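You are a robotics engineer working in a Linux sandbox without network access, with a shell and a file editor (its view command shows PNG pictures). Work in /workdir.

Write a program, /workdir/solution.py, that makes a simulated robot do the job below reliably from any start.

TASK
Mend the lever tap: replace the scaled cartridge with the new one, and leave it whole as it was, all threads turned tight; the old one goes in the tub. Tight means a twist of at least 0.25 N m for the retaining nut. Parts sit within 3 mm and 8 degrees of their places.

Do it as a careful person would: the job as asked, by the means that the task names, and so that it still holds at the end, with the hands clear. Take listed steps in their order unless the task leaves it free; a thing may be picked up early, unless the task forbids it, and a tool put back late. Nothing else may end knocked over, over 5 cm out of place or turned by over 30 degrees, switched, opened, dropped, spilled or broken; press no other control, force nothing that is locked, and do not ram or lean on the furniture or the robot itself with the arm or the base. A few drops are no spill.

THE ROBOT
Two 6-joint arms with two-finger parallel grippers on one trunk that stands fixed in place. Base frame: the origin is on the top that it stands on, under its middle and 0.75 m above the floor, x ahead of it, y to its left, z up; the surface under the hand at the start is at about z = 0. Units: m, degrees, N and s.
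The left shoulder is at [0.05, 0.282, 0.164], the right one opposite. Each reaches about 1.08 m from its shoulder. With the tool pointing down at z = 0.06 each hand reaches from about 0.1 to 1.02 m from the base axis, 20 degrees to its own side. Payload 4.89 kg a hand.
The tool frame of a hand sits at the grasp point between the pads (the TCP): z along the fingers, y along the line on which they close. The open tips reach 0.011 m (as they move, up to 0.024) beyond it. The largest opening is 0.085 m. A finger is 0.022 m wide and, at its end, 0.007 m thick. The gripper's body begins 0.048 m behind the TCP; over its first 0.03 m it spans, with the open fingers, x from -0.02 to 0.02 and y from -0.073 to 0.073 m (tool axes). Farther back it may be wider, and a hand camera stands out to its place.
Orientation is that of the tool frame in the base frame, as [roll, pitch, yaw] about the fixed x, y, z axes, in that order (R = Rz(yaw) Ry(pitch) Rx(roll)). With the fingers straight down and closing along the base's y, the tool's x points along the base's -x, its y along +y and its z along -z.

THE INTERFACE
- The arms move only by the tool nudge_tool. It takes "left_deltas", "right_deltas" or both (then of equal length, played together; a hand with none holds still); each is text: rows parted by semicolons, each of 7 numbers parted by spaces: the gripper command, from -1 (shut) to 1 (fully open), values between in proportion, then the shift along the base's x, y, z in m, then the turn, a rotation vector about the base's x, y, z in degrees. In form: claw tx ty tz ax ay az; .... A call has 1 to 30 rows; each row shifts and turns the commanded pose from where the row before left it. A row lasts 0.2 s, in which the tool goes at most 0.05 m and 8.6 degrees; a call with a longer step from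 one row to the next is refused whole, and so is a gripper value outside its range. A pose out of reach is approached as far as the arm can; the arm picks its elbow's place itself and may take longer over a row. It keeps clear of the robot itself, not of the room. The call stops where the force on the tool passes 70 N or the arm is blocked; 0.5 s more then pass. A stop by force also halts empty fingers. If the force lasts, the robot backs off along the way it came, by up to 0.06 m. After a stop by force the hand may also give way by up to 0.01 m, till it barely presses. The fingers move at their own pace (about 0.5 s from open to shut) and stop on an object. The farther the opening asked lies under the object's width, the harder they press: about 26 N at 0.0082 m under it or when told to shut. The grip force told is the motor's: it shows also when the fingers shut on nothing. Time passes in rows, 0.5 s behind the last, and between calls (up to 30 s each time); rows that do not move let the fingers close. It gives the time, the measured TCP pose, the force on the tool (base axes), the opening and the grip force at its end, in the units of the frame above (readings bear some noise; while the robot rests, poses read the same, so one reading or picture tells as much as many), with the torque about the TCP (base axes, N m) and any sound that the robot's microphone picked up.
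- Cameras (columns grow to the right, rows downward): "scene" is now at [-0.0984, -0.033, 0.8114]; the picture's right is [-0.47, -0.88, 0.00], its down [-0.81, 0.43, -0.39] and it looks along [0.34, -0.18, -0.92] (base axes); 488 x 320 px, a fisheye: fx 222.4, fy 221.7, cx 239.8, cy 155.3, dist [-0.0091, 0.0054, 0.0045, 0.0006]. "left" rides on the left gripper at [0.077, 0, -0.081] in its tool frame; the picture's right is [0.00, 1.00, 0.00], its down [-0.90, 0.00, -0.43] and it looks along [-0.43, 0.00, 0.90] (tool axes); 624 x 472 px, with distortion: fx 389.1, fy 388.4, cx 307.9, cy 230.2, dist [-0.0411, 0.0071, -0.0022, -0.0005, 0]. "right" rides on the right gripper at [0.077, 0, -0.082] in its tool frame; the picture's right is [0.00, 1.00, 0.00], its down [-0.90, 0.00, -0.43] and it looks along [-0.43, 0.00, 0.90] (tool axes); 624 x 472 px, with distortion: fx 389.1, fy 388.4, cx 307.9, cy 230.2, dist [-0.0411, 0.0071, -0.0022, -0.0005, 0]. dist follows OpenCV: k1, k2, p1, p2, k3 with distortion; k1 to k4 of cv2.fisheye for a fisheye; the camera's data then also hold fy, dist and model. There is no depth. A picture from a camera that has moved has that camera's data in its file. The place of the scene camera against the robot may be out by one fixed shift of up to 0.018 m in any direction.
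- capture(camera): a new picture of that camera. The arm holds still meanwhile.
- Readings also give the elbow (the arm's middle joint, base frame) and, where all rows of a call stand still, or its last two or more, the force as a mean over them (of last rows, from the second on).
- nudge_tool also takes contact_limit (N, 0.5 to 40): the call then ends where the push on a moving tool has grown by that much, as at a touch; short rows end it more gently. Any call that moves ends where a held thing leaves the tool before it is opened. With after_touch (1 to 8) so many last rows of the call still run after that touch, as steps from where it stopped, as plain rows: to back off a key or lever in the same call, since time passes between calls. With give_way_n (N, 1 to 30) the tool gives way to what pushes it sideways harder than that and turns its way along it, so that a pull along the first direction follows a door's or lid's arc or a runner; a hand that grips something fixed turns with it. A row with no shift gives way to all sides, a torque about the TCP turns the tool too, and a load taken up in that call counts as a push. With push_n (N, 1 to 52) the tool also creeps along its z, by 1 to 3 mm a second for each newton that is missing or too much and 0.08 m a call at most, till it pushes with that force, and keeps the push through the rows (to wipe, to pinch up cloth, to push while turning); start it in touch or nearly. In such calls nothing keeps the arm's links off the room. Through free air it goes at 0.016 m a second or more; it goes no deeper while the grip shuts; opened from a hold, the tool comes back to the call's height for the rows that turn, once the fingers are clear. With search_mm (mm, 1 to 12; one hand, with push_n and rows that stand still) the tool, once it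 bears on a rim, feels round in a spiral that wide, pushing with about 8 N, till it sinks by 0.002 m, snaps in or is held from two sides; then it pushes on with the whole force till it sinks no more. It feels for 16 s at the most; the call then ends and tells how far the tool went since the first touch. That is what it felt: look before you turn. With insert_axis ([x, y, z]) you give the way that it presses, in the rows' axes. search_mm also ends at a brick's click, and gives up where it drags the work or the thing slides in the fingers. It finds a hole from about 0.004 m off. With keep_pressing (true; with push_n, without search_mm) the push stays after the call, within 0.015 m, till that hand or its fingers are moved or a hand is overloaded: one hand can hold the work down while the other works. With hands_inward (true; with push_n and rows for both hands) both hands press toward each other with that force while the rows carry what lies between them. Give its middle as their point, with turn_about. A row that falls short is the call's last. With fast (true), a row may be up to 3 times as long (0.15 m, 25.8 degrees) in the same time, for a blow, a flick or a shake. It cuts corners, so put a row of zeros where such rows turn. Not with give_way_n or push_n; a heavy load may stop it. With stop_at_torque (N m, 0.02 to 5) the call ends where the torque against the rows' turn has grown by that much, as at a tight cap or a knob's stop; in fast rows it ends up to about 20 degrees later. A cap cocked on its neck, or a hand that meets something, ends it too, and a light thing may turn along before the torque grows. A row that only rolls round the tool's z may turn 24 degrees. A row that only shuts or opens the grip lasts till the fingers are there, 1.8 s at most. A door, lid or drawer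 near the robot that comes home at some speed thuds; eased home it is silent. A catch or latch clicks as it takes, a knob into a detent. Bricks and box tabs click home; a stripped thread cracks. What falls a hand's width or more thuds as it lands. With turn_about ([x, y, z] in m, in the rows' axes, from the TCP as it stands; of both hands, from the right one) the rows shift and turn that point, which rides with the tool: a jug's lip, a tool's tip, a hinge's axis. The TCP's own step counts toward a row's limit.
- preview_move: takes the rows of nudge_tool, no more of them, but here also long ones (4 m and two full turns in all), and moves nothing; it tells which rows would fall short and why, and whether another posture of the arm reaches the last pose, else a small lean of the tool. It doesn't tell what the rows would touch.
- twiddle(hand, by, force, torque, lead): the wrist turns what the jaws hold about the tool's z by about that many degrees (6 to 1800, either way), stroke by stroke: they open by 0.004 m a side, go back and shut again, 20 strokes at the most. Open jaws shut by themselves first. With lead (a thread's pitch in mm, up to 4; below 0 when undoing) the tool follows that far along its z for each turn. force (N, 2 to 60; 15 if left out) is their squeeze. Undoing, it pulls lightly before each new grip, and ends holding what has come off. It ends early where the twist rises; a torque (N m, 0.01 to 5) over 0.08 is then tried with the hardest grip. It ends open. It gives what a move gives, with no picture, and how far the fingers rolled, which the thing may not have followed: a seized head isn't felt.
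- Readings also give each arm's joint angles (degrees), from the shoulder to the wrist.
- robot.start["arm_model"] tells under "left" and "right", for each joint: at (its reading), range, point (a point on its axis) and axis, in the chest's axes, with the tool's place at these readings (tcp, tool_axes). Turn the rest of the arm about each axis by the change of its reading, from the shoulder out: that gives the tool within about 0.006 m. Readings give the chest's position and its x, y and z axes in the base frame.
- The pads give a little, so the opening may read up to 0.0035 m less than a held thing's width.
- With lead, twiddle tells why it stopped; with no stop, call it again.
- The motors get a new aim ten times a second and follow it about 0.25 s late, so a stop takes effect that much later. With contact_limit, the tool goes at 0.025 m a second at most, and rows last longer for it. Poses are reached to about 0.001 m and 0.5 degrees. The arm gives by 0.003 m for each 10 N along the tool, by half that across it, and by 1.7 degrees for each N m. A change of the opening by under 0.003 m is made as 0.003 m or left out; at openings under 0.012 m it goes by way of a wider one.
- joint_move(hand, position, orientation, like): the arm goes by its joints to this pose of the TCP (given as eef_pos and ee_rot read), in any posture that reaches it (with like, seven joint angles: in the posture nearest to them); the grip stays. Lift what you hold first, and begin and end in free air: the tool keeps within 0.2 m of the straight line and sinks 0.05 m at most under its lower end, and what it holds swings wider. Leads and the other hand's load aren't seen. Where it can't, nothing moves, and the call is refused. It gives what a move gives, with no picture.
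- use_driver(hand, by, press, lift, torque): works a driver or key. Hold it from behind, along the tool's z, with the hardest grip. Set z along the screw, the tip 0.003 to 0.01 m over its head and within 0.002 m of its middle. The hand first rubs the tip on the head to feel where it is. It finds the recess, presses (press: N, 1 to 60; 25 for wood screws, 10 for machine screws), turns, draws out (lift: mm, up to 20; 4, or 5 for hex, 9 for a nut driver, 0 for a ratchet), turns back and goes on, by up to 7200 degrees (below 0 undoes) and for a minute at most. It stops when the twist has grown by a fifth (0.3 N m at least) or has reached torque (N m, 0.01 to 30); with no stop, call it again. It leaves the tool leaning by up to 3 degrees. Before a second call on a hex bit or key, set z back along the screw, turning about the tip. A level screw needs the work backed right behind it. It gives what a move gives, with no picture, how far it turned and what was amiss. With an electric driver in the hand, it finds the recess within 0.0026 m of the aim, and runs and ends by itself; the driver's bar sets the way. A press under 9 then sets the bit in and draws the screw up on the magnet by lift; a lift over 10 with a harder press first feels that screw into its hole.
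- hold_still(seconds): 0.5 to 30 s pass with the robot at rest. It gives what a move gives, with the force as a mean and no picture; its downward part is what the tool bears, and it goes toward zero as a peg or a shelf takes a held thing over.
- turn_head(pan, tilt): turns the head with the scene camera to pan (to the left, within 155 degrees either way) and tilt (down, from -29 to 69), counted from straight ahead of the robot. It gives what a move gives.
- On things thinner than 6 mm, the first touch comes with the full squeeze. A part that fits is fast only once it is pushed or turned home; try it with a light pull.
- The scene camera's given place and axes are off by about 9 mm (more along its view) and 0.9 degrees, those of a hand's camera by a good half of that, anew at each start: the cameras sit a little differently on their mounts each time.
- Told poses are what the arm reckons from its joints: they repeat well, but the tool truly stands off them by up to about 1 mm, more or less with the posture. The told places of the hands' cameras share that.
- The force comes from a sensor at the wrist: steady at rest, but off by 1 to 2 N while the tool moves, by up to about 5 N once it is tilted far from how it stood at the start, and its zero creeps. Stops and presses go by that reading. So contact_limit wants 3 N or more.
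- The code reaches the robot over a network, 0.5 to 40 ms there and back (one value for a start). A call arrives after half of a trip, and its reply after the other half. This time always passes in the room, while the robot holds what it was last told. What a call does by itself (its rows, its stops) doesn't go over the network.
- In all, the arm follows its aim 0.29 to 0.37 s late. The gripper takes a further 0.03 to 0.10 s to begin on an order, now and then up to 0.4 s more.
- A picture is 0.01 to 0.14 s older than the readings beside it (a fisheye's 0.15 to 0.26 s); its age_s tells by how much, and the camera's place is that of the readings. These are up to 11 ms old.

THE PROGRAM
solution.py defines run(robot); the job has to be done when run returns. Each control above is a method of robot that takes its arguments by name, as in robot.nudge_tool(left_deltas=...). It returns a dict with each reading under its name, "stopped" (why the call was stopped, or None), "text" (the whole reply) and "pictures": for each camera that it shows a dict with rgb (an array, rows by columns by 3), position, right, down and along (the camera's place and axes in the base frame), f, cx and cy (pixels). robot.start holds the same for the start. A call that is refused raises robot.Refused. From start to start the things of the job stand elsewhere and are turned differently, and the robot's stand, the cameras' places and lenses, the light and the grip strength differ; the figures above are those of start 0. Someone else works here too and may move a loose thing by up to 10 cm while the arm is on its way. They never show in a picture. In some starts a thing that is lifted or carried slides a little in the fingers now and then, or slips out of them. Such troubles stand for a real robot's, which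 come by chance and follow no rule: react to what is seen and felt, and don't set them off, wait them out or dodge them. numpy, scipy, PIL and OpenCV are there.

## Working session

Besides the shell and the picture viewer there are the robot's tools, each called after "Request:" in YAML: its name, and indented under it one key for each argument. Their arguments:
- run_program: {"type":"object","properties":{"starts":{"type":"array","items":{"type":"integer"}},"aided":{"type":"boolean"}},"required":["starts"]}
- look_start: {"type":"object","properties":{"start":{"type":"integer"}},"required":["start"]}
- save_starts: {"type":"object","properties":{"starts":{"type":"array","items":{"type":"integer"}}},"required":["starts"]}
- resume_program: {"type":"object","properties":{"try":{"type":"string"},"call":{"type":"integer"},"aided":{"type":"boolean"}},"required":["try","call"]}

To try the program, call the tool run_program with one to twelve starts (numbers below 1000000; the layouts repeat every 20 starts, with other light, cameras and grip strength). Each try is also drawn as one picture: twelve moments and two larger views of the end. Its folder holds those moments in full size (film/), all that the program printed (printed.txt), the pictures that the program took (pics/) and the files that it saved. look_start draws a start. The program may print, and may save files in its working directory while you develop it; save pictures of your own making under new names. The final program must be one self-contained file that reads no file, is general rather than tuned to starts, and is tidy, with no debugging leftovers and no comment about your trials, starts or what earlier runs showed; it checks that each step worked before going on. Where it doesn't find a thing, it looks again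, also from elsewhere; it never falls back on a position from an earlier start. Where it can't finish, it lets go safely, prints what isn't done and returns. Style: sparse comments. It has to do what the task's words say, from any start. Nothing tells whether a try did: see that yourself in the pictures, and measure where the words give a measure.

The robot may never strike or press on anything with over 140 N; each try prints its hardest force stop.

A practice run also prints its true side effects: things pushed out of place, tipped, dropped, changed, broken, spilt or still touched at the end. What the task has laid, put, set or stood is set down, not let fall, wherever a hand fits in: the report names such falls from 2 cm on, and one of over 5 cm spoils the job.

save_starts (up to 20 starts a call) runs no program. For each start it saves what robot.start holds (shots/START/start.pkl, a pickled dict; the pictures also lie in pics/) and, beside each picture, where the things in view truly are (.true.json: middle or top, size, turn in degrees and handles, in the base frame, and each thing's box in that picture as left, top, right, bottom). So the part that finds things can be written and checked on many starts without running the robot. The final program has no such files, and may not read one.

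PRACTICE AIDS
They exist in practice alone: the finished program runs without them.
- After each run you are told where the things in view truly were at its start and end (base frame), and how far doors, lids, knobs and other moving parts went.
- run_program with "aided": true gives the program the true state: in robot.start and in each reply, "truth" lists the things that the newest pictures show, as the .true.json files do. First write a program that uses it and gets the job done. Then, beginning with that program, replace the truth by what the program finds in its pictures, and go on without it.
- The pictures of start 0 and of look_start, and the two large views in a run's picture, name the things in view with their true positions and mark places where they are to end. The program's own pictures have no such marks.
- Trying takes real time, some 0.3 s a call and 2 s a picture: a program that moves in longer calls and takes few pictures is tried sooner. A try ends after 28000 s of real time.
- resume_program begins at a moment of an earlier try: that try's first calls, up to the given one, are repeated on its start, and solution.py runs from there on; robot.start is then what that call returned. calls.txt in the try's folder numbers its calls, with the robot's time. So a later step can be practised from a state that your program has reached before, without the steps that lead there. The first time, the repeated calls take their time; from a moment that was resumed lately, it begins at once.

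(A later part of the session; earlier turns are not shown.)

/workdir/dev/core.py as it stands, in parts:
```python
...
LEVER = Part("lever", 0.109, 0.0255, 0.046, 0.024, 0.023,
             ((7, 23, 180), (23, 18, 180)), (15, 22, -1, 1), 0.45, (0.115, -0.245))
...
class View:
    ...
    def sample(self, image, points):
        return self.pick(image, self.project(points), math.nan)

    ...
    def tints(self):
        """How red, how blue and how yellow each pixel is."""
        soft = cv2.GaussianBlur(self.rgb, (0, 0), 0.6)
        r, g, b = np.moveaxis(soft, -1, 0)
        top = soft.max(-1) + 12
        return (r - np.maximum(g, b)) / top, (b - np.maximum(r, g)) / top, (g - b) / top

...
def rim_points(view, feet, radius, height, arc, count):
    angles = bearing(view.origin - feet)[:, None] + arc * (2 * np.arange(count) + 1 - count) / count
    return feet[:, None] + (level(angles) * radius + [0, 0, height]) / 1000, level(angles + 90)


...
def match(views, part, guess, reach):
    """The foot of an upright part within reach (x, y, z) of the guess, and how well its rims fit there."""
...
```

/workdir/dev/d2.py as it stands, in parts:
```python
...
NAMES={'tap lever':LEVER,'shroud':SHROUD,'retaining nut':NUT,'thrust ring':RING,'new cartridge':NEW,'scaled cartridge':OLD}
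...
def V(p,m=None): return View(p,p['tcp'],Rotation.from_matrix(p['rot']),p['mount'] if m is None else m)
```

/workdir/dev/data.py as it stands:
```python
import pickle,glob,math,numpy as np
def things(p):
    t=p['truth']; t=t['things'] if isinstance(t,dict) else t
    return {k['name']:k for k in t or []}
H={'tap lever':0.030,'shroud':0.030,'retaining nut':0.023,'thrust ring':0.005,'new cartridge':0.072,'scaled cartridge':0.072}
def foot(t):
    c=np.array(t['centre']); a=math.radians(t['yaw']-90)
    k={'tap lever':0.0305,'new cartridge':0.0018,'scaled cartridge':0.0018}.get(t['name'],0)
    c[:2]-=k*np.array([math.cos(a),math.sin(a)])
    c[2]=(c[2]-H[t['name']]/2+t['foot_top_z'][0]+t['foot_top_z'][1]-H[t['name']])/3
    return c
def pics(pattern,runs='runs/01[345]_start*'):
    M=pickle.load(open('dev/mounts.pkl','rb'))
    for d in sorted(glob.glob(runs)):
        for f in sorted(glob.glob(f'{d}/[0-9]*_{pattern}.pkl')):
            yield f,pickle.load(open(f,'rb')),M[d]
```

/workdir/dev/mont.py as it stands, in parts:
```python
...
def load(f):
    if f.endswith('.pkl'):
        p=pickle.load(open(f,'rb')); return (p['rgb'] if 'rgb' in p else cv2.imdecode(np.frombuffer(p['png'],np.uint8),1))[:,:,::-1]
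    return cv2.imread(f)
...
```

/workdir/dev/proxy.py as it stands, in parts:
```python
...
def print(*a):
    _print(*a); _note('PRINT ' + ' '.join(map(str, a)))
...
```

Request:
run_program:
  starts: [120,121,122,123,124,125,126,127,128,129,130,131]
  aided: true

```text
start 120: the program ran to its end; ended at 536 s after 362 calls; force stops 0; side effects: none; picture: runs/018_start120/film.png
truly, at the start (base frame, m): new cartridge middle [0.212, 0.178, 0.041], turned -21.0 degrees; shroud middle [0.26, 0.02, 0.094], turned -90.0 degrees; tap lever middle [0.229, 0.02, 0.124], turned -90.0 degrees; scrap tray top [0.22, -0.145, 0.009], turned -90.0 degrees; blue cold water paddle middle [0.45, 0.348, 0.2], turned to -0.0 degrees (shut 0.0, open 20.0); bottle seat middle [0.613, 0.396, 0.353], turned -92.0 degrees; red hot water paddle middle [0.454, 0.451, 0.2], turned to -0.0 degrees (shut 0.0, open 20.0); water dispenser middle [0.59, 0.397, 0.193], turned -92.0 degrees; leaflet middle [0.567, -0.266, 0.133], turned -102.0 degrees; drip tray grille middle [0.482, 0.401, 0.028], turned -92.0 degrees; drip tray middle [0.482, 0.401, 0.019], turned -92.0 degrees; grey and yellow cloth middle [0.573, 0.123, 0.011], its own corners [[0.491, 0.19, 0.003], [0.442, 0.195, 0.003], [0.55, 0.228, 0.003], [0.482, 0.155, 0.008]], 32% lying open; lever tap middle [0.236, 0.02, 0.048], turned -90.0 degrees; lever tap kit board middle [0.285, 0.02, 0.003], turned -90.0 degrees
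truly, at the end (base frame, m): shroud middle [0.26, 0.021, 0.094], turned -91.0 degrees; tap lever middle [0.23, 0.021, 0.124], turned -91.0 degrees; scaled cartridge middle [0.225, -0.121, 0.045], turned -90.0 degrees; scrap tray top [0.22, -0.145, 0.009], turned -90.0 degrees; lever tap middle [0.236, 0.021, 0.048], turned -90.0 degrees; lever tap kit board middle [0.285, 0.02, 0.003], turned -90.0 degrees; tub middle [0.22, -0.145, 0.02], turned -90.0 degrees; blue cold water paddle middle [0.45, 0.348, 0.2], turned to -0.0 degrees (shut 0.0, open 20.0); grey and yellow cloth middle [0.573, 0.123, 0.011], its own corners [[0.491, 0.19, 0.003], [0.442, 0.195, 0.003], [0.55, 0.228, 0.003], [0.482, 0.155, 0.008]], 32% lying open
truly, parts that move: blue cold water paddle turns from 0 (shut) to 20 (open) degrees: -0 at the start, -0 to -0 on the way, -0 at the end; red hot water paddle turns from 0 (shut) to 20 (open) degrees: -0 at the start, -0 to -0 on the way, -0 at the end
Trying again: the shroud has slid in the fingers
The tap is mended and the scaled cartridge is in the tub.

start 121: the program ran to its end; ended at 479 s after 337 calls; force stops 0; side effects: none; picture: runs/018_start121/film.png
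truly, at the start (base frame, m): new cartridge middle [0.2, 0.165, 0.041], turned -102.0 degrees; shroud middle [0.26, 0.02, 0.094], turned -90.0 degrees; tap lever middle [0.229, 0.02, 0.124], turned -90.0 degrees; scrap tray top [0.22, -0.145, 0.009], turned -90.0 degrees; dry dropping middle [0.503, 0.297, 0.386], turned -90.0 degrees; bottle seat middle [0.613, 0.396, 0.353], turned -92.0 degrees; blue cold water paddle middle [0.45, 0.348, 0.2], turned to -0.0 degrees (shut 0.0, open 20.0); water dispenser middle [0.59, 0.397, 0.193], turned -92.0 degrees; leaflet middle [0.573, -0.282, 0.133], turned -84.0 degrees; red hot water paddle middle [0.454, 0.451, 0.2], turned to -0.0 degrees (shut 0.0, open 20.0); grey and yellow cloth middle [0.573, 0.123, 0.011], its own corners [[0.491, 0.19, 0.003], [0.442, 0.195, 0.003], [0.55, 0.228, 0.003], [0.482, 0.155, 0.008]], 32% lying open; drip tray grille middle [0.482, 0.401, 0.028], turned -92.0 degrees; drip tray middle [0.482, 0.401, 0.019], turned -92.0 degrees
truly, at the end (base frame, m): shroud middle [0.26, 0.02, 0.094], turned -90.0 degrees; tap lever middle [0.229, 0.02, 0.124], turned -91.0 degrees; scaled cartridge middle [0.227, -0.123, 0.045], turned -90.0 degrees; scrap tray top [0.22, -0.145, 0.009], turned -90.0 degrees; lever tap middle [0.235, 0.02, 0.048], turned -90.0 degrees; lever tap kit board middle [0.285, 0.02, 0.003], turned -90.0 degrees; dry dropping middle [0.503, 0.297, 0.386], turned -90.0 degrees; tub middle [0.22, -0.145, 0.02], turned -90.0 degrees; blue cold water paddle middle [0.45, 0.348, 0.2], turned to -0.0 degrees (shut 0.0, open 20.0); grey and yellow cloth middle [0.573, 0.123, 0.011], its own corners [[0.491, 0.19, 0.003], [0.442, 0.195, 0.003], [0.55, 0.228, 0.003],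 [0.482, 0.155, 0.008]], 32% lying open
truly, parts that move: blue cold water paddle turns from 0 (shut) to 20 (open) degrees: -0 at the start, -0 to -0 on the way, -0 at the end; red hot water paddle turns from 0 (shut) to 20 (open) degrees: -0 at the start, -0 to -0 on the way, -0 at the end
The tap is mended and the scaled cartridge is in the tub.

start 122: the program ran to its end; ended at 291 s after 173 calls; force stops 0; side effects: none; picture: runs/018_start122/film.png
truly, at the start (base frame, m): new cartridge middle [0.216, 0.147, 0.041], turned 96.0 degrees; shroud middle [0.26, 0.02, 0.094], turned -90.0 degrees; tap lever middle [0.229, 0.02, 0.124], turned -90.0 degrees; scrap tray top [0.22, -0.145, 0.009], turned -90.0 degrees; blue cold water paddle middle [0.45, 0.348, 0.2], turned to -0.0 degrees (shut 0.0, open 20.0); leaflet middle [0.552, -0.224, 0.133], turned -90.0 degrees; bottle seat middle [0.613, 0.396, 0.353], turned -92.0 degrees; red hot water paddle middle [0.454, 0.451, 0.2], turned to -0.0 degrees (shut 0.0, open 20.0); water dispenser middle [0.59, 0.397, 0.193], turned -92.0 degrees; grey and yellow cloth middle [0.573, 0.123, 0.011], its own corners [[0.491, 0.19, 0.003], [0.442, 0.195, 0.003], [0.55, 0.228, 0.003], [0.482, 0.155, 0.008]], 32% lying open; drip tray grille middle [0.482, 0.402, 0.028], turned -92.0 degrees; drip tray middle [0.482, 0.402, 0.019], turned -92.0 degrees; lever tap middle [0.235, 0.02, 0.048], turned -90.0 degrees; lever tap kit board middle [0.285, 0.02, 0.003], turned -90.0 degrees; dispenser cord middle [0.68, -0.277, -0.073]
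truly, at the end (base frame, m): new cartridge middle [0.216, 0.147, 0.041], turned 96.0 degrees; shroud middle [0.26, 0.02, 0.094], turned -90.0 degrees; tap lever middle [0.229, 0.02, 0.124], turned -90.0 degrees; scrap tray top [0.22, -0.145, 0.009], turned -90.0 degrees; lever tap middle [0.235, 0.02, 0.048], turned -90.0 degrees; lever tap kit board middle [0.285, 0.02, 0.003], turned -90.0 degrees; tub middle [0.22, -0.145, 0.02], turned -90.0 degrees; blue cold water paddle middle [0.45, 0.348, 0.2], turned to -0.0 degrees (shut 0.0, open 20.0); leaflet middle [0.552, -0.224, 0.133], turned -90.0 degrees; grey and yellow cloth middle [0.573, 0.123, 0.011], its own corners [[0.491, 0.19, 0.003], [0.442, 0.195, 0.003], [0.55, 0.228, 0.003], [0.482, 0.155, 0.008]], 32% lying open
truly, parts that move: blue cold water paddle turns from 0 (shut) to 20 (open) degrees: -0 at the start, -0 to -0 on the way, -0 at the end; red hot water paddle turns from 0 (shut) to 20 (open) degrees: -0 at the start, -0 to -0 on the way, -0 at the end
Trying again: the new cartridge is not to be found upright
Trying again: the new cartridge is not to be found upright
Trying again: the new cartridge is not to be found upright
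Trying again: the new cartridge is not to be found upright
Stopped: the new cartridge is not to be found upright. Not done: find the new cartridge, take off the lever, take off the shroud, take off the retaining nut, take off the thrust ring, put the scaled cartridge in the tub, fit the new cartridge, fit the thrust ring, fit the retaining nut, fit the shroud, fit the lever.

start 123: the program ran to its end; ended at 516 s after 335 calls; force stops 0; side effects: none; picture: runs/018_start123/film.png
truly, at the start (base frame, m): new cartridge middle [0.144, 0.155, 0.041], turned 145.0 degrees; shroud middle [0.21, 0.02, 0.094], turned -90.0 degrees; tap lever middle [0.179, 0.02, 0.124], turned -90.0 degrees; scrap tray top [0.17, -0.145, 0.009], turned -90.0 degrees; blue cold water paddle middle [0.4, 0.348, 0.2], turned to -0.0 degrees (shut 0.0, open 20.0); bottle seat middle [0.563, 0.396, 0.353], turned -92.0 degrees; leaflet middle [0.51, -0.24, 0.133], turned -90.0 degrees; water dispenser middle [0.54, 0.397, 0.193], turned -92.0 degrees; red hot water paddle middle [0.404, 0.451, 0.2], turned to -0.0 degrees (shut 0.0, open 20.0); grey and yellow cloth middle [0.523, 0.123, 0.011], its own corners [[0.441, 0.19, 0.003], [0.392, 0.195, 0.003], [0.5, 0.228, 0.003], [0.432, 0.155, 0.008]], 32% lying open; drip tray grille middle [0.432, 0.402, 0.028], turned -92.0 degrees; drip tray middle [0.432, 0.402, 0.019], turned -92.0 degrees; lever tap kit board middle [0.235, 0.02, 0.003], turned -90.0 degrees; lever tap middle [0.185, 0.02, 0.048], turned -90.0 degrees
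truly, at the end (base frame, m): shroud middle [0.21, 0.02, 0.094], turned -90.0 degrees; tap lever middle [0.179, 0.02, 0.124], turned -90.0 degrees; scaled cartridge middle [0.176, -0.121, 0.045], turned -90.0 degrees; scrap tray top [0.17, -0.145, 0.009], turned -90.0 degrees; lever tap middle [0.185, 0.02, 0.048], turned -90.0 degrees; lever tap kit board middle [0.235, 0.02, 0.003], turned -90.0 degrees; tub middle [0.17, -0.145, 0.02], turned -90.0 degrees; blue cold water paddle middle [0.4, 0.348, 0.2], turned to -0.0 degrees (shut 0.0, open 20.0); grey and yellow cloth middle [0.523, 0.123, 0.011], its own corners [[0.441, 0.19, 0.003], [0.392, 0.195, 0.003], [0.5, 0.228, 0.003], [0.432, 0.155, 0.008]], 32% lying open; leaflet middle [0.51, -0.24, 0.133], turned -90.0 degrees
truly, parts that move: blue cold water paddle turns from 0 (shut) to 20 (open) degrees: -0 at the start, -0 to -0 on the way, -0 at the end; red hot water paddle turns from 0 (shut) to 20 (open) degrees: -0 at the start, -0 to -0 on the way, -0 at the end
The tap is mended and the scaled cartridge is in the tub.

start 124: the program ran to its end; ended at 476 s after 342 calls; force stops 0; side effects: none; picture: runs/018_start124/film.png
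truly, at the start (base frame, m): new cartridge middle [0.177, 0.197, 0.041], turned -1.0 degrees; shroud middle [0.26, 0.02, 0.094], turned -90.0 degrees; tap lever middle [0.229, 0.02, 0.124], turned -90.0 degrees; scrap tray top [0.22, -0.145, 0.009], turned -90.0 degrees; blue cold water paddle middle [0.45, 0.348, 0.2], turned to -0.0 degrees (shut 0.0, open 20.0); red hot water paddle middle [0.454, 0.451, 0.2], turned to -0.0 degrees (shut 0.0, open 20.0); water dispenser middle [0.59, 0.397, 0.193], turned -92.0 degrees; leaflet middle [0.573, -0.223, 0.133], turned -95.0 degrees; drip tray grille middle [0.482, 0.401, 0.028], turned -92.0 degrees; drip tray middle [0.482, 0.401, 0.019], turned -92.0 degrees; grey and yellow cloth middle [0.573, 0.123, 0.011], its own corners [[0.491, 0.19, 0.003], [0.442, 0.195, 0.003], [0.55, 0.228, 0.003], [0.482, 0.155, 0.008]], 32% lying open; lever tap middle [0.236, 0.02, 0.048], turned -90.0 degrees; lever tap kit board middle [0.285, 0.02, 0.003], turned -90.0 degrees
truly, at the end (base frame, m): shroud middle [0.26, 0.02, 0.094], turned -90.0 degrees; tap lever middle [0.23, 0.021, 0.124], turned -90.0 degrees; scaled cartridge middle [0.225, -0.123, 0.045], turned -91.0 degrees; scrap tray top [0.22, -0.145, 0.009], turned -90.0 degrees; lever tap middle [0.236, 0.021, 0.048], turned -90.0 degrees; lever tap kit board middle [0.285, 0.02, 0.003], turned -90.0 degrees; tub middle [0.22, -0.145, 0.02], turned -90.0 degrees; blue cold water paddle middle [0.45, 0.348, 0.2], turned to -0.0 degrees (shut 0.0, open 20.0); grey and yellow cloth middle [0.573, 0.123, 0.011], its own corners [[0.491, 0.19, 0.003], [0.442, 0.195, 0.003], [0.55, 0.228, 0.003], [0.482, 0.155, 0.008]], 32% lying open; leaflet middle [0.573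, -0.223, 0.133], turned -95.0 degrees
truly, parts that move: blue cold water paddle turns from 0 (shut) to 20 (open) degrees: -0 at the start, -0 to -0 on the way, -0 at the end; red hot water paddle turns from 0 (shut) to 20 (open) degrees: -0 at the start, -0 to -0 on the way, -0 at the end
The tap is mended and the scaled cartridge is in the tub.

start 125: the program ran to its end; ended at 518 s after 374 calls; force stops 0; side effects: none; picture: runs/018_start125/film.png
truly, at the start (base frame, m): new cartridge middle [0.17, 0.249, 0.041], turned -173.0 degrees; shroud middle [0.26, 0.12, 0.094], turned -90.0 degrees; tap lever middle [0.23, 0.12, 0.124], turned -90.0 degrees; scrap tray top [0.22, -0.045, 0.009], turned -90.0 degrees; red hot water paddle middle [0.454, 0.551, 0.2], turned to -0.0 degrees (shut 0.0, open 20.0); blue cold water paddle middle [0.45, 0.448, 0.2], turned to -0.0 degrees (shut 0.0, open 20.0); bottle seat middle [0.613, 0.496, 0.353], turned -92.0 degrees; water dispenser middle [0.59, 0.497, 0.193], turned -92.0 degrees; drip tray grille middle [0.482, 0.501, 0.028], turned -92.0 degrees; drip tray middle [0.482, 0.501, 0.019], turned -92.0 degrees; leaflet middle [0.559, -0.087, 0.133], turned -100.0 degrees; grey and yellow cloth middle [0.573, 0.223, 0.011], its own corners [[0.491, 0.29, 0.003], [0.442, 0.295, 0.003], [0.55, 0.328, 0.003], [0.482, 0.255, 0.008]], 32% lying open; lever tap middle [0.236, 0.12, 0.048], turned -90.0 degrees; lever tap kit board middle [0.285, 0.12, 0.003], turned -90.0 degrees
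truly, at the end (base frame, m): shroud middle [0.26, 0.12, 0.094], turned -90.0 degrees; tap lever middle [0.23, 0.12, 0.124], turned -90.0 degrees; scaled cartridge middle [0.226, -0.023, 0.045], turned -95.0 degrees; scrap tray top [0.22, -0.045, 0.009], turned -90.0 degrees; lever tap middle [0.236, 0.12, 0.048], turned -90.0 degrees; lever tap kit board middle [0.285, 0.12, 0.003], turned -90.0 degrees; tub middle [0.22, -0.045, 0.02], turned -90.0 degrees; blue cold water paddle middle [0.45, 0.448, 0.2], turned to -0.0 degrees (shut 0.0, open 20.0); leaflet middle [0.559, -0.087, 0.133], turned -100.0 degrees; grey and yellow cloth middle [0.573, 0.223, 0.011], its own corners [[0.491, 0.29, 0.003], [0.442, 0.295, 0.003], [0.55, 0.328, 0.003], [0.482, 0.255, 0.008]], 32% lying open
truly, parts that move: red hot water paddle turns from 0 (shut) to 20 (open) degrees: -0 at the start, -0 to -0 on the way, -0 at the end; blue cold water paddle turns from 0 (shut) to 20 (open) degrees: -0 at the start, -0 to -0 on the way, -0 at the end
Trying again: stopped in row 5 (right hand): the held thing left the tool; the commanded pose is now the measured one
Trying again: the shroud has slid in the fingers
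The tap is mended and the scaled cartridge is in the tub.

start 126: the program ran to its end; ended at 522 s after 336 calls; force stops 0; side effects: none; picture: runs/018_start126/film.png
truly, at the start (base frame, m): new cartridge middle [0.136, 0.17, 0.041], turned 123.0 degrees; shroud middle [0.21, 0.02, 0.094], turned -90.0 degrees; tap lever middle [0.179, 0.02, 0.124], turned -90.0 degrees; scrap tray top [0.17, -0.145, 0.009], turned -90.0 degrees; dry dropping middle [0.453, 0.297, 0.386], turned -90.0 degrees; bottle seat middle [0.563, 0.396, 0.353], turned -92.0 degrees; blue cold water paddle middle [0.4, 0.348, 0.2], turned to -0.0 degrees (shut 0.0, open 20.0); water dispenser middle [0.54, 0.397, 0.193], turned -92.0 degrees; red hot water paddle middle [0.404, 0.451, 0.2], turned to -0.0 degrees (shut 0.0, open 20.0); leaflet middle [0.527, -0.238, 0.133], turned -88.0 degrees; drip tray grille middle [0.432, 0.401, 0.028], turned -92.0 degrees; drip tray middle [0.432, 0.401, 0.019], turned -92.0 degrees; grey and yellow cloth middle [0.523, 0.123, 0.011], its own corners [[0.441, 0.19, 0.003], [0.392, 0.195, 0.003], [0.5, 0.228, 0.003], [0.432, 0.155, 0.008]], 32% lying open
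truly, at the end (base frame, m): shroud middle [0.21, 0.02, 0.094], turned -90.0 degrees; tap lever middle [0.18, 0.02, 0.124], turned -90.0 degrees; scaled cartridge middle [0.179, -0.123, 0.045], turned -90.0 degrees; scrap tray top [0.17, -0.145, 0.009], turned -90.0 degrees; lever tap middle [0.186, 0.02, 0.048], turned -90.0 degrees; lever tap kit board middle [0.235, 0.02, 0.003], turned -90.0 degrees; dry dropping middle [0.453, 0.297, 0.386], turned -90.0 degrees; tub middle [0.17, -0.145, 0.02], turned -90.0 degrees; blue cold water paddle middle [0.4, 0.348, 0.2], turned to -0.0 degrees (shut 0.0, open 20.0); grey and yellow cloth middle [0.523, 0.123, 0.011], its own corners [[0.441, 0.19, 0.003], [0.392, 0.195, 0.003], [0.5, 0.228, 0.003], [0.432, 0.155, 0.008]], 32% lying open
truly, parts that move: blue cold water paddle turns from 0 (shut) to 20 (open) degrees: -0 at the start, -0 to -0 on the way, -0 at the end; red hot water paddle turns from 0 (shut) to 20 (open) degrees: -0 at the start, -0 to -0 on the way, -0 at the end; left window handle turns from 0 (shut) to 90 (open) degrees: 0 at the start, 0 to 0 on the way, 0 at the end
The tap is mended and the scaled cartridge is in the tub.

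start 127: the program ran to its end; ended at 283 s after 173 calls; force stops 0; side effects: none; picture: runs/018_start127/film.png
truly, at the start (base frame, m): new cartridge middle [0.134, 0.159, 0.041], turned 82.0 degrees; shroud middle [0.21, 0.02, 0.094], turned -90.0 degrees; tap lever middle [0.179, 0.02, 0.124], turned -90.0 degrees; scrap tray top [0.17, -0.145, 0.009], turned -90.0 degrees; dry dropping middle [0.452, 0.297, 0.386], turned -90.0 degrees; bottle seat middle [0.563, 0.396, 0.353], turned -92.0 degrees; blue cold water paddle middle [0.4, 0.348, 0.2], turned to -0.0 degrees (shut 0.0, open 20.0); water dispenser middle [0.54, 0.397, 0.193], turned -92.0 degrees; red hot water paddle middle [0.404, 0.451, 0.2], turned to -0.0 degrees (shut 0.0, open 20.0); leaflet middle [0.553, -0.184, 0.133], turned -94.0 degrees; drip tray grille middle [0.432, 0.402, 0.028], turned -92.0 degrees; drip tray middle [0.432, 0.402, 0.019], turned -92.0 degrees; grey and yellow cloth middle [0.523, 0.123, 0.011], its own corners [[0.441, 0.19, 0.003], [0.392, 0.195, 0.003], [0.5, 0.228, 0.003], [0.432, 0.155, 0.008]], 32% lying open
truly, at the end (base frame, m): new cartridge middle [0.134, 0.159, 0.041], turned 82.0 degrees; shroud middle [0.21, 0.02, 0.094], turned -90.0 degrees; tap lever middle [0.179, 0.02, 0.124], turned -90.0 degrees; scrap tray top [0.17, -0.145, 0.009], turned -90.0 degrees; lever tap middle [0.185, 0.02, 0.048], turned -90.0 degrees; lever tap kit board middle [0.235, 0.02, 0.003], turned -90.0 degrees; dry dropping middle [0.452, 0.297, 0.386], turned -90.0 degrees; tub middle [0.17, -0.145, 0.02], turned -90.0 degrees; blue cold water paddle middle [0.4, 0.348, 0.2], turned to -0.0 degrees (shut 0.0, open 20.0); grey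 and yellow cloth middle [0.523, 0.123, 0.011], its own corners [[0.441, 0.19, 0.003], [0.392, 0.195, 0.003], [0.5, 0.228, 0.003], [0.432, 0.155, 0.008]], 32% lying open; leaflet middle [0.553, -0.184, 0.133], turned -94.0 degrees
truly, parts that move: blue cold water paddle turns from 0 (shut) to 20 (open) degrees: -0 at the start, -0 to -0 on the way, -0 at the end; red hot water paddle turns from 0 (shut) to 20 (open) degrees: -0 at the start, -0 to -0 on the way, -0 at the end; left window handle turns from 0 (shut) to 90 (open) degrees: 0 at the start, 0 to 0 on the way, 0 at the end
Trying again: the new cartridge is not to be found upright
Trying again: the new cartridge is not to be found upright
Trying again: the new cartridge is not to be found upright
Trying again: the new cartridge is not to be found upright
Stopped: the new cartridge is not to be found upright. Not done: find the new cartridge, take off the lever, take off the shroud, take off the retaining nut, take off the thrust ring, put the scaled cartridge in the tub, fit the new cartridge, fit the thrust ring, fit the retaining nut, fit the shroud, fit the lever.

start 128: the program ran to its end; ended at 498 s after 334 calls; force stops 0; side effects: none; picture: runs/018_start128/film.png
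truly, at the start (base frame, m): new cartridge middle [0.262, 0.184, 0.041], turned -46.0 degrees; shroud middle [0.26, 0.02, 0.094], turned -90.0 degrees; tap lever middle [0.229, 0.02, 0.124], turned -90.0 degrees; scrap tray top [0.22, -0.145, 0.009], turned -90.0 degrees; blue cold water paddle middle [0.45, 0.348, 0.2], turned to -0.0 degrees (shut 0.0, open 20.0); bottle seat middle [0.613, 0.396, 0.353], turned -92.0 degrees; red hot water paddle middle [0.454, 0.451, 0.2], turned to -0.0 degrees (shut 0.0, open 20.0); leaflet middle [0.573, -0.258, 0.133], turned -85.0 degrees; water dispenser middle [0.59, 0.397, 0.193], turned -92.0 degrees; drip tray grille middle [0.482, 0.401, 0.028], turned -92.0 degrees; drip tray middle [0.482, 0.401, 0.019], turned -92.0 degrees; grey and yellow cloth middle [0.573, 0.123, 0.011], its own corners [[0.491, 0.19, 0.003], [0.442, 0.195, 0.003], [0.55, 0.228, 0.003], [0.482, 0.155, 0.008]], 32% lying open; lever tap middle [0.236, 0.02, 0.048], turned -90.0 degrees; lever tap kit board middle [0.285, 0.02, 0.003], turned -90.0 degrees
truly, at the end (base frame, m): shroud middle [0.26, 0.02, 0.094], turned -90.0 degrees; tap lever middle [0.229, 0.02, 0.124], turned -91.0 degrees; scaled cartridge middle [0.227, -0.123, 0.045], turned -90.0 degrees; scrap tray top [0.22, -0.145, 0.009], turned -90.0 degrees; lever tap middle [0.235, 0.02, 0.048], turned -90.0 degrees; lever tap kit board middle [0.285, 0.02, 0.003], turned -90.0 degrees; tub middle [0.22, -0.145, 0.02], turned -90.0 degrees; blue cold water paddle middle [0.45, 0.348, 0.2], turned to -0.0 degrees (shut 0.0, open 20.0); grey and yellow cloth middle [0.573, 0.123, 0.011], its own corners [[0.491, 0.19, 0.003], [0.442, 0.195, 0.003], [0.55, 0.228, 0.003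], [0.482, 0.155, 0.008]], 32% lying open
truly, parts that move: blue cold water paddle turns from 0 (shut) to 20 (open) degrees: -0 at the start, -0 to -0 on the way, -0 at the end; red hot water paddle turns from 0 (shut) to 20 (open) degrees: -0 at the start, -0 to -0 on the way, -0 at the end
The tap is mended and the scaled cartridge is in the tub.

start 129: the program ran to its end; ended at 479 s after 342 calls; force stops 0; side effects: none; picture: runs/018_start129/film.png
truly, at the start (base frame, m): new cartridge middle [0.278, 0.13, 0.041], turned 142.0 degrees; shroud middle [0.26, 0.02, 0.094], turned -90.0 degrees; tap lever middle [0.229, 0.02, 0.124], turned -90.0 degrees; scrap tray top [0.22, -0.145, 0.009], turned -90.0 degrees; blue cold water paddle middle [0.45, 0.348, 0.2], turned to -0.0 degrees (shut 0.0, open 20.0); leaflet middle [0.547, -0.234, 0.133], turned -96.0 degrees; bottle seat middle [0.613, 0.396, 0.353], turned -92.0 degrees; red hot water paddle middle [0.454, 0.451, 0.2], turned to -0.0 degrees (shut 0.0, open 20.0); water dispenser middle [0.59, 0.397, 0.193], turned -92.0 degrees; grey and yellow cloth middle [0.573, 0.123, 0.011], its own corners [[0.491, 0.19, 0.003], [0.442, 0.195, 0.003], [0.55, 0.228, 0.003], [0.482, 0.155, 0.008]], 32% lying open; drip tray grille middle [0.482, 0.402, 0.028], turned -92.0 degrees; drip tray middle [0.482, 0.402, 0.019], turned -92.0 degrees; lever tap middle [0.235, 0.02, 0.048], turned -90.0 degrees; lever tap kit board middle [0.285, 0.02, 0.003], turned -90.0 degrees
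truly, at the end (base frame, m): shroud middle [0.26, 0.02, 0.094], turned -89.0 degrees; tap lever middle [0.229, 0.02, 0.124], turned -91.0 degrees; scaled cartridge middle [0.225, -0.124, 0.045], turned -91.0 degrees; scrap tray top [0.22, -0.145, 0.009], turned -90.0 degrees; lever tap middle [0.235, 0.02, 0.048], turned -90.0 degrees; lever tap kit board middle [0.285, 0.02, 0.003], turned -90.0 degrees; tub middle [0.22, -0.145, 0.02], turned -90.0 degrees; blue cold water paddle middle [0.45, 0.348, 0.2], turned to -0.0 degrees (shut 0.0, open 20.0); leaflet middle [0.547, -0.234, 0.133], turned -96.0 degrees; grey and yellow cloth middle [0.573, 0.123, 0.011], its own corners [[0.491, 0.19, 0.003], [0.442, 0.195, 0.003], [0.55, 0.228, 0.003], [0.482, 0.155, 0.008]], 32% lying open
truly, parts that move: blue cold water paddle turns from 0 (shut) to 20 (open) degrees: -0 at the start, -0 to -0 on the way, -0 at the end; red hot water paddle turns from 0 (shut) to 20 (open) degrees: -0 at the start, -0 to -0 on the way, -0 at the end
The tap is mended and the scaled cartridge is in the tub.

start 130: the program ran to its end; ended at 465 s after 331 calls; force stops 0; side effects: none; picture: runs/018_start130/film.png
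truly, at the start (base frame, m): new cartridge middle [0.194, 0.156, 0.041], turned -77.0 degrees; shroud middle [0.26, 0.02, 0.094], turned -90.0 degrees; tap lever middle [0.229, 0.02, 0.124], turned -90.0 degrees; scrap tray top [0.22, -0.145, 0.009], turned -90.0 degrees; blue cold water paddle middle [0.45, 0.348, 0.2], turned to -0.0 degrees (shut 0.0, open 20.0); bottle seat middle [0.613, 0.396, 0.353], turned -92.0 degrees; red hot water paddle middle [0.454, 0.451, 0.2], turned to -0.0 degrees (shut 0.0, open 20.0); leaflet middle [0.56, -0.291, 0.133], turned -100.0 degrees; water dispenser middle [0.59, 0.397, 0.193], turned -92.0 degrees; grey and yellow cloth middle [0.573, 0.123, 0.011], its own corners [[0.491, 0.19, 0.003], [0.442, 0.195, 0.003], [0.55, 0.228, 0.003], [0.482, 0.155, 0.008]], 32% lying open; drip tray grille middle [0.482, 0.401, 0.028], turned -92.0 degrees; drip tray middle [0.482, 0.401, 0.019], turned -92.0 degrees; lever tap middle [0.236, 0.02, 0.048], turned -90.0 degrees; lever tap kit board middle [0.285, 0.02, 0.003], turned -90.0 degrees
truly, at the end (base frame, m): shroud middle [0.26, 0.02, 0.094], turned -90.0 degrees; tap lever middle [0.229, 0.02, 0.124], turned -90.0 degrees; scaled cartridge middle [0.227, -0.124, 0.045], turned -90.0 degrees; scrap tray top [0.22, -0.145, 0.009], turned -90.0 degrees; lever tap middle [0.235, 0.02, 0.048], turned -90.0 degrees; lever tap kit board middle [0.285, 0.02, 0.003], turned -90.0 degrees; tub middle [0.22, -0.145, 0.02], turned -90.0 degrees; blue cold water paddle middle [0.45, 0.348, 0.2], turned to -0.0 degrees (shut 0.0, open 20.0); grey and yellow cloth middle [0.573, 0.123, 0.011], its own corners [[0.491, 0.19, 0.003], [0.442, 0.195, 0.003], [0.55, 0.228, 0.003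], [0.482, 0.155, 0.008]], 32% lying open
truly, parts that move: blue cold water paddle turns from 0 (shut) to 20 (open) degrees: -0 at the start, -0 to -0 on the way, -0 at the end; red hot water paddle turns from 0 (shut) to 20 (open) degrees: -0 at the start, -0 to -0 on the way, -0 at the end
The tap is mended and the scaled cartridge is in the tub.

start 131: the program ran to its end; ended at 502 s after 338 calls; force stops 0; side effects: none; picture: runs/018_start131/film.png
truly, at the start (base frame, m): new cartridge middle [0.258, 0.123, 0.041], turned -17.0 degrees; shroud middle [0.26, -0.03, 0.094], turned -90.0 degrees; tap lever middle [0.229, -0.03, 0.124], turned -90.0 degrees; scrap tray top [0.22, -0.195, 0.009], turned -90.0 degrees; leaflet middle [0.597, -0.286, 0.133], turned -86.0 degrees; blue cold water paddle middle [0.45, 0.298, 0.2], turned to -0.0 degrees (shut 0.0, open 20.0); bottle seat middle [0.613, 0.346, 0.353], turned -92.0 degrees; water dispenser middle [0.59, 0.347, 0.193], turned -92.0 degrees; red hot water paddle middle [0.454, 0.401, 0.2], turned to -0.0 degrees (shut 0.0, open 20.0); grey and yellow cloth middle [0.573, 0.073, 0.011], its own corners [[0.491, 0.14, 0.003], [0.442, 0.145, 0.003], [0.55, 0.178, 0.003], [0.482, 0.105, 0.008]], 32% lying open; dispenser plug middle [0.37, -0.675, 0.18], turned 180.0 degrees; lever tap middle [0.235, -0.03, 0.048], turned -90.0 degrees; lever tap kit board middle [0.285, -0.03, 0.003], turned -90.0 degrees; dispenser cord middle [0.68, -0.327, -0.073]; drip tray grille middle [0.482, 0.351, 0.028], turned -92.0 degrees; drip tray middle [0.482, 0.351, 0.019], turned -92.0 degrees
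truly, at the end (base frame, m): shroud middle [0.261, -0.029, 0.094], turned -90.0 degrees; tap lever middle [0.23, -0.029, 0.124], turned -91.0 degrees; scaled cartridge middle [0.226, -0.173, 0.045], turned -90.0 degrees; scrap tray top [0.22, -0.195, 0.009], turned -90.0 degrees; lever tap middle [0.236, -0.029, 0.048], turned -90.0 degrees; lever tap kit board middle [0.285, -0.03, 0.003], turned -90.0 degrees; tub middle [0.22, -0.195, 0.02], turned -90.0 degrees; blue cold water paddle middle [0.45, 0.298, 0.2], turned to -0.0 degrees (shut 0.0, open 20.0); grey and yellow cloth middle [0.573, 0.073, 0.011], its own corners [[0.491, 0.14, 0.003], [0.442, 0.145, 0.003], [0.55, 0.178, 0.003], [0.482, 0.105, 0.008]], 32% lying open
truly, parts that move: blue cold water paddle turns from 0 (shut) to 20 (open) degrees: -0 at the start, -0 to -0 on the way, -0 at the end; red hot water paddle turns from 0 (shut) to 20 (open) degrees: -0 at the start, -0 to -0 on the way, -0 at the end
The tap is mended and the scaled cartridge is in the tub.
```

```bash
cd /workdir && for s in 122 127; do grep -n -E "#|match" runs/018_start$s/log.txt | sed -n 9,26p | cut -c1-200; echo; done; cat dev/d2.py; cat dev/mont.py
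```

```text
27:  #9 set_out  tap=None new(216 147 f5 y186) shr(260 20 f79 y0) lev(229 20 f109 y0) tap(235 20 f5 y0) tub(220 -145 f5 y0)
29:  #10 overview<survey<locate newcar tap=[ 2.599e+02  1.990e+01 -2.000e-01] new(216 147 f5 y186) shr(260 20 f79 y0) lev(229 20 f109 y0) tap(235 20 f5 y0) tub(220 -145 f5 y0)
32:  #11 sight_aside<locate newcar tap=[ 2.599e+02  1.990e+01 -2.000e-01] new(216 147 f5 y186) shr(260 20 f79 y0) lev(229 20 f109 y0) tap(235 20 f5 y0) tub(220 -145 f5 y0)
33:    match new cartridge [213.7 147.4   5. ] fit 0.78
35:  #12 sight_aside<locate newcar tap=[ 2.599e+02  1.990e+01 -2.000e-01] new(216 147 f5 y186) shr(260 20 f79 y0) lev(229 20 f109 y0) tap(235 20 f5 y0) tub(220 -145 f5 y0)
36:    match new cartridge [214.1 147.1   5. ] fit 0.71
38:  #13 sight_on_tap<locate newcar tap=[ 2.599e+02  1.990e+01 -2.000e-01] new(216 147 f5 y186) shr(260 20 f79 y0) lev(229 20 f109 y0) tap(235 20 f5 y0) tub(220 -145 f5 y0)
40:  #14 sight_on_tap<locate newcar tap=[ 2.599e+02  1.990e+01 -2.000e-01] new(216 147 f5 y186) shr(260 20 f79 y0) lev(229 20 f109 y0) tap(235 20 f5 y0) tub(220 -145 f5 y0)
41:    match new cartridge [262.9  22.   53. ] fit 0.26
44:  #15 overview<locate newcar tap=[ 2.599e+02  1.990e+01 -2.000e-01] new(216 147 f5 y186) shr(260 20 f79 y0) lev(229 20 f109 y0) tap(235 20 f5 y0) tub(220 -145 f5 y0)
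47:  #16 sight_aside<locate newcar tap=[ 2.599e+02  1.990e+01 -2.000e-01] new(216 147 f5 y186) shr(260 20 f79 y0) lev(229 20 f109 y0) tap(235 20 f5 y0) tub(220 -145 f5 y0)
48:    match new cartridge [213.7 147.    5. ] fit 0.73
51:  #17 overview<locate newcar tap=[ 2.599e+02  1.990e+01 -2.000e-01] new(216 147 f5 y186) shr(260 20 f79 y0) lev(229 20 f109 y0) tap(235 20 f5 y0) tub(220 -145 f5 y0)
54:  #18 sight_aside<locate newcar tap=[ 2.599e+02  1.990e+01 -2.000e-01] new(216 147 f5 y186) shr(260 20 f79 y0) lev(229 20 f109 y0) tap(235 20 f5 y0) tub(220 -145 f5 y0)
55:    match new cartridge [213.9 147.    5. ] fit 0.72
59:  #19 overview<locate newcar tap=[ 2.599e+02  1.990e+01 -2.000e-01] new(216 147 f5 y186) shr(260 20 f79 y0) lev(229 20 f109 y0) tap(235 20 f5 y0) tub(220 -145 f5 y0)
63:  #20 overview<survey<recover newcar tap=[ 2.599e+02  1.990e+01 -2.000e-01] new(216 147 f5 y186) shr(260 20 f79 y0) lev(229 20 f109 y0) tap(235 20 f5 y0) tub(220 -145 f5 y0)
66:  #21 sight_aside<locate newcar tap=[ 2.599e+02  1.990e+01 -2.000e-01] new(216 147 f5 y186) shr(260 20 f79 y0) lev(229 20 f109 y0) tap(235 20 f5 y0) tub(220 -145 f5 y0)

27:  #9 set_out  tap=None new(134 159 f5 y172) shr(210 20 f79 y0) lev(179 20 f109 y0) tap(185 20 f5 y0) tub(170 -145 f5 y0)
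29:  #10 overview<survey<locate newcar tap=[210.3  19.9  -0.6] new(134 159 f5 y172) shr(210 20 f79 y0) lev(179 20 f109 y0) tap(185 20 f5 y0) tub(170 -145 f5 y0)
32:  #11 sight_aside<locate newcar tap=[210.3  19.9  -0.5] new(134 159 f5 y172) shr(210 20 f79 y0) lev(179 20 f109 y0) tap(185 20 f5 y0) tub(170 -145 f5 y0)
33:    match new cartridge [132.2 159.2   5. ] fit 0.77
35:  #12 sight_aside<locate newcar tap=[210.3  19.9  -0.5] new(134 159 f5 y172) shr(210 20 f79 y0) lev(179 20 f109 y0) tap(185 20 f5 y0) tub(170 -145 f5 y0)
36:    match new cartridge [132.3 159.2   5. ] fit 0.68
38:  #13 sight_on_tap<locate newcar tap=[210.3  19.9  -0.5] new(134 159 f5 y172) shr(210 20 f79 y0) lev(179 20 f109 y0) tap(185 20 f5 y0) tub(170 -145 f5 y0)
40:  #14 sight_on_tap<locate newcar tap=[210.3  19.9  -0.5] new(134 159 f5 y172) shr(210 20 f79 y0) lev(179 20 f109 y0) tap(185 20 f5 y0) tub(170 -145 f5 y0)
41:    match new cartridge [212.6  16.3  67.5] fit 0.24
44:  #15 overview<locate newcar tap=[210.3  19.9  -0.5] new(134 159 f5 y172) shr(210 20 f79 y0) lev(179 20 f109 y0) tap(185 20 f5 y0) tub(170 -145 f5 y0)
47:  #16 sight_aside<locate newcar tap=[210.3  19.9  -0.5] new(134 159 f5 y172) shr(210 20 f79 y0) lev(179 20 f109 y0) tap(185 20 f5 y0) tub(170 -145 f5 y0)
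48:    match new cartridge [132.3 158.9   5. ] fit 0.66
51:  #17 overview<locate newcar tap=[210.3  19.9  -0.5] new(134 159 f5 y172) shr(210 20 f79 y0) lev(179 20 f109 y0) tap(185 20 f5 y0) tub(170 -145 f5 y0)
54:  #18 sight_aside<locate newcar tap=[210.3  19.9  -0.5] new(134 159 f5 y172) shr(210 20 f79 y0) lev(179 20 f109 y0) tap(185 20 f5 y0) tub(170 -145 f5 y0)
55:    match new cartridge [132.4 159.3   5. ] fit 0.67
59:  #19 overview<locate newcar tap=[210.3  19.9  -0.5] new(134 159 f5 y172) shr(210 20 f79 y0) lev(179 20 f109 y0) tap(185 20 f5 y0) tub(170 -145 f5 y0)
63:  #20 overview<survey<recover newcar tap=[210.3  19.9  -0.5] new(134 159 f5 y172) shr(210 20 f79 y0) lev(179 20 f109 y0) tap(185 20 f5 y0) tub(170 -145 f5 y0)
66:  #21 sight_aside<locate newcar tap=[210.3  19.9  -0.3] new(134 159 f5 y172) shr(210 20 f79 y0) lev(179 20 f109 y0) tap(185 20 f5 y0) tub(170 -145 f5 y0)

import sys,glob,pickle,math; sys.path.insert(0,'/workdir/dev')
from core import *
from data import things,foot
np.set_printoptions(precision=2,suppress=True,linewidth=220)
NAMES={'tap lever':LEVER,'shroud':SHROUD,'retaining nut':NUT,'thrust ring':RING,'new cartridge':NEW,'scaled cartridge':OLD}
def load(f):
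    p=pickle.load(open(f,'rb'))
    if 'png' in p: p['rgb']=cv2.imdecode(np.frombuffer(p['png'],np.uint8),1)
    return p
def V(p,m=None): return View(p,p['tcp'],Rotation.from_matrix(p['rot']),p['mount'] if m is None else m)
import sys,pickle,cv2,numpy as np
def load(f):
    if f.endswith('.pkl'):
        p=pickle.load(open(f,'rb')); return (p['rgb'] if 'rgb' in p else cv2.imdecode(np.frombuffer(p['png'],np.uint8),1))[:,:,::-1]
    return cv2.imread(f)
import argparse
a=argparse.ArgumentParser(); a.add_argument('files',nargs='+'); a.add_argument('-c',type=int,default=3); a.add_argument('-s',type=float,default=1); a.add_argument('-o',default='/workdir/v/a.png'); a.add_argument('--crop',type=int,nargs=4); a.add_argument('--noflip',action='store_true'); a.add_argument('-g',type=float,default=1.0)
a=a.parse_args()
ims=[]
for f in a.files:
    i=load(f)
    if a.crop: i=i[a.crop[1]:a.crop[3],a.crop[0]:a.crop[2]]
    if not a.noflip: i=i[::-1,::-1]
    i=np.ascontiguousarray(i)
    if a.g!=1: i=(255*(i/255.)**a.g).astype(np.uint8)
    i=cv2.resize(i,None,fx=a.s,fy=a.s,interpolation=cv2.INTER_CUBIC if a.s>1 else cv2.INTER_AREA)
    cv2.putText(i,'/'.join(f.split('/')[-2:])[-34:],(2,12),0,0.42,(0,255,255),1)
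    ims.append(i)
h=max(i.shape[0] for i in ims); w=max(i.shape[1] for i in ims)
ims=[cv2.copyMakeBorder(i,0,h-i.shape[0],0,w-i.shape[1],0) for i in ims]
while len(ims)%a.c: ims.append(ims[0]*0)
cv2.imwrite(a.o,np.vstack([np.hstack(ims[k:k+a.c]) for k in range(0,len(ims),a.c)]))
```

```bash
cd /workdir && python dev/mont.py runs/018_start122/011* runs/018_start122/012* runs/018_start127/011* runs/018_start127/012* -c 2 -s 1 --noflip && cat > dev/t12.py <<'E'
from d2 import *
import re
# skin values in all sight_aside pictures vs truth
rows=[]
for f in sorted(glob.glob('/workdir/runs/018_start*/*sight_aside*.pkl')):
    p=load(f); v=V(p)
    for k in p['truth']:
        if k['name'] in NAMES and NAMES[k['name']].name.split()[0][:3]+NAMES[k['name']].name.split()[-1][:3]==p['part']:
            part=NAMES[k['name']]
            g=np.r_[k['centre'][:2],k['foot_top_z'][0]]
            if part is LEVER: continue
            ft,fit=match([v],part,g,(0.005,0.005,0))
            r,h,lo,hi=part.skin
            y=v.sample(v.tints[2],rim_points(v,ft[None],r,h,90,7)[0])[0]
            ok=((y>lo)&(y<hi)).sum()
            if ok<7 or '-a' in sys.argv: print(f[-45:],f'{fit:.2f}',ok,y)
E
cd dev && python t12.py | cut -c1-150 | head -60
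```

```text
/runs/018_start122/012_sight_aside_newcar.pkl 0.72 3 [-0.38 -0.35 -0.4  -0.31 -0.29 -0.32 -0.32]
/runs/018_start122/016_sight_aside_newcar.pkl 0.74 2 [-0.38 -0.34 -0.39 -0.31 -0.28 -0.31 -0.31]
/runs/018_start122/018_sight_aside_newcar.pkl 0.71 2 [-0.38 -0.32 -0.39 -0.31 -0.28 -0.31 -0.32]
/runs/018_start122/021_sight_aside_newcar.pkl 0.72 2 [-0.38 -0.33 -0.41 -0.3  -0.27 -0.3  -0.3 ]
/runs/018_start122/023_sight_aside_newcar.pkl 0.72 2 [-0.38 -0.33 -0.4  -0.32 -0.28 -0.31 -0.31]
/runs/018_start122/027_sight_aside_newcar.pkl 0.70 2 [-0.38 -0.34 -0.4  -0.32 -0.3  -0.33 -0.32]
/runs/018_start122/029_sight_aside_newcar.pkl 0.72 2 [-0.37 -0.33 -0.4  -0.3  -0.28 -0.31 -0.31]
/runs/018_start122/033_sight_aside_newcar.pkl 0.70 2 [-0.38 -0.33 -0.39 -0.29 -0.29 -0.32 -0.3 ]
/runs/018_start122/037_sight_aside_newcar.pkl 0.71 2 [-0.37 -0.34 -0.41 -0.31 -0.28 -0.32 -0.31]
/runs/018_start122/039_sight_aside_newcar.pkl 0.72 3 [-0.39 -0.34 -0.4  -0.32 -0.28 -0.31 -0.31]
/runs/018_start122/043_sight_aside_newcar.pkl 0.73 2 [-0.38 -0.33 -0.4  -0.3  -0.28 -0.31 -0.3 ]
/runs/018_start122/047_sight_aside_newcar.pkl 0.73 2 [-0.39 -0.32 -0.4  -0.3  -0.29 -0.32 -0.31]
/runs/018_start122/049_sight_aside_newcar.pkl 0.71 3 [-0.38 -0.34 -0.41 -0.31 -0.28 -0.32 -0.31]
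/runs/018_start122/053_sight_aside_newcar.pkl 0.73 2 [-0.38 -0.33 -0.39 -0.31 -0.28 -0.32 -0.3 ]
/runs/018_start122/057_sight_aside_newcar.pkl 0.68 3 [-0.38 -0.35 -0.42 -0.3  -0.28 -0.31 -0.31]
/runs/018_start122/059_sight_aside_newcar.pkl 0.72 2 [-0.37 -0.32 -0.39 -0.3  -0.28 -0.32 -0.31]
/runs/018_start127/012_sight_aside_newcar.pkl 0.67 1 [-0.34 -0.3  -0.42 -0.29 -0.25 -0.26 -0.27]
/runs/018_start127/016_sight_aside_newcar.pkl 0.65 1 [-0.32 -0.28 -0.35 -0.28 -0.23 -0.25 -0.26]
/runs/018_start127/018_sight_aside_newcar.pkl 0.67 2 [-0.34 -0.28 -0.39 -0.31 -0.24 -0.26 -0.27]
/runs/018_start127/021_sight_aside_newcar.pkl 0.68 2 [-0.34 -0.29 -0.38 -0.31 -0.24 -0.27 -0.27]
/runs/018_start127/023_sight_aside_newcar.pkl 0.64 1 [-0.34 -0.31 -0.38 -0.27 -0.25 -0.27 -0.27]
/runs/018_start127/027_sight_aside_newcar.pkl 0.65 1 [-0.31 -0.29 -0.35 -0.28 -0.23 -0.24 -0.26]
/runs/018_start127/029_sight_aside_newcar.pkl 0.66 1 [-0.34 -0.32 -0.39 -0.31 -0.24 -0.26 -0.26]
/runs/018_start127/033_sight_aside_newcar.pkl 0.68 2 [-0.35 -0.3  -0.42 -0.28 -0.23 -0.27 -0.26]
/runs/018_start127/037_sight_aside_newcar.pkl 0.64 1 [-0.32 -0.29 -0.34 -0.31 -0.23 -0.25 -0.27]
/runs/018_start127/039_sight_aside_newcar.pkl 0.66 1 [-0.34 -0.29 -0.4  -0.3  -0.24 -0.26 -0.26]
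/runs/018_start127/043_sight_aside_newcar.pkl 0.67 1 [-0.33 -0.29 -0.42 -0.27 -0.24 -0.26 -0.26]
/runs/018_start127/047_sight_aside_newcar.pkl 0.66 0 [-0.31 -0.28 -0.34 -0.26 -0.22 -0.25 -0.26]
/runs/018_start127/049_sight_aside_newcar.pkl 0.65 1 [-0.34 -0.31 -0.36 -0.3  -0.25 -0.26 -0.26]
/runs/018_start127/053_sight_aside_newcar.pkl 0.65 1 [-0.34 -0.29 -0.4  -0.29 -0.24 -0.27 -0.28]
/runs/018_start127/057_sight_aside_newcar.pkl 0.66 1 [-0.33 -0.3  -0.36 -0.27 -0.23 -0.24 -0.26]
/runs/018_start127/059_sight_aside_newcar.pkl 0.65 1 [-0.33 -0.3  -0.39 -0.31 -0.24 -0.26 -0.26]
```

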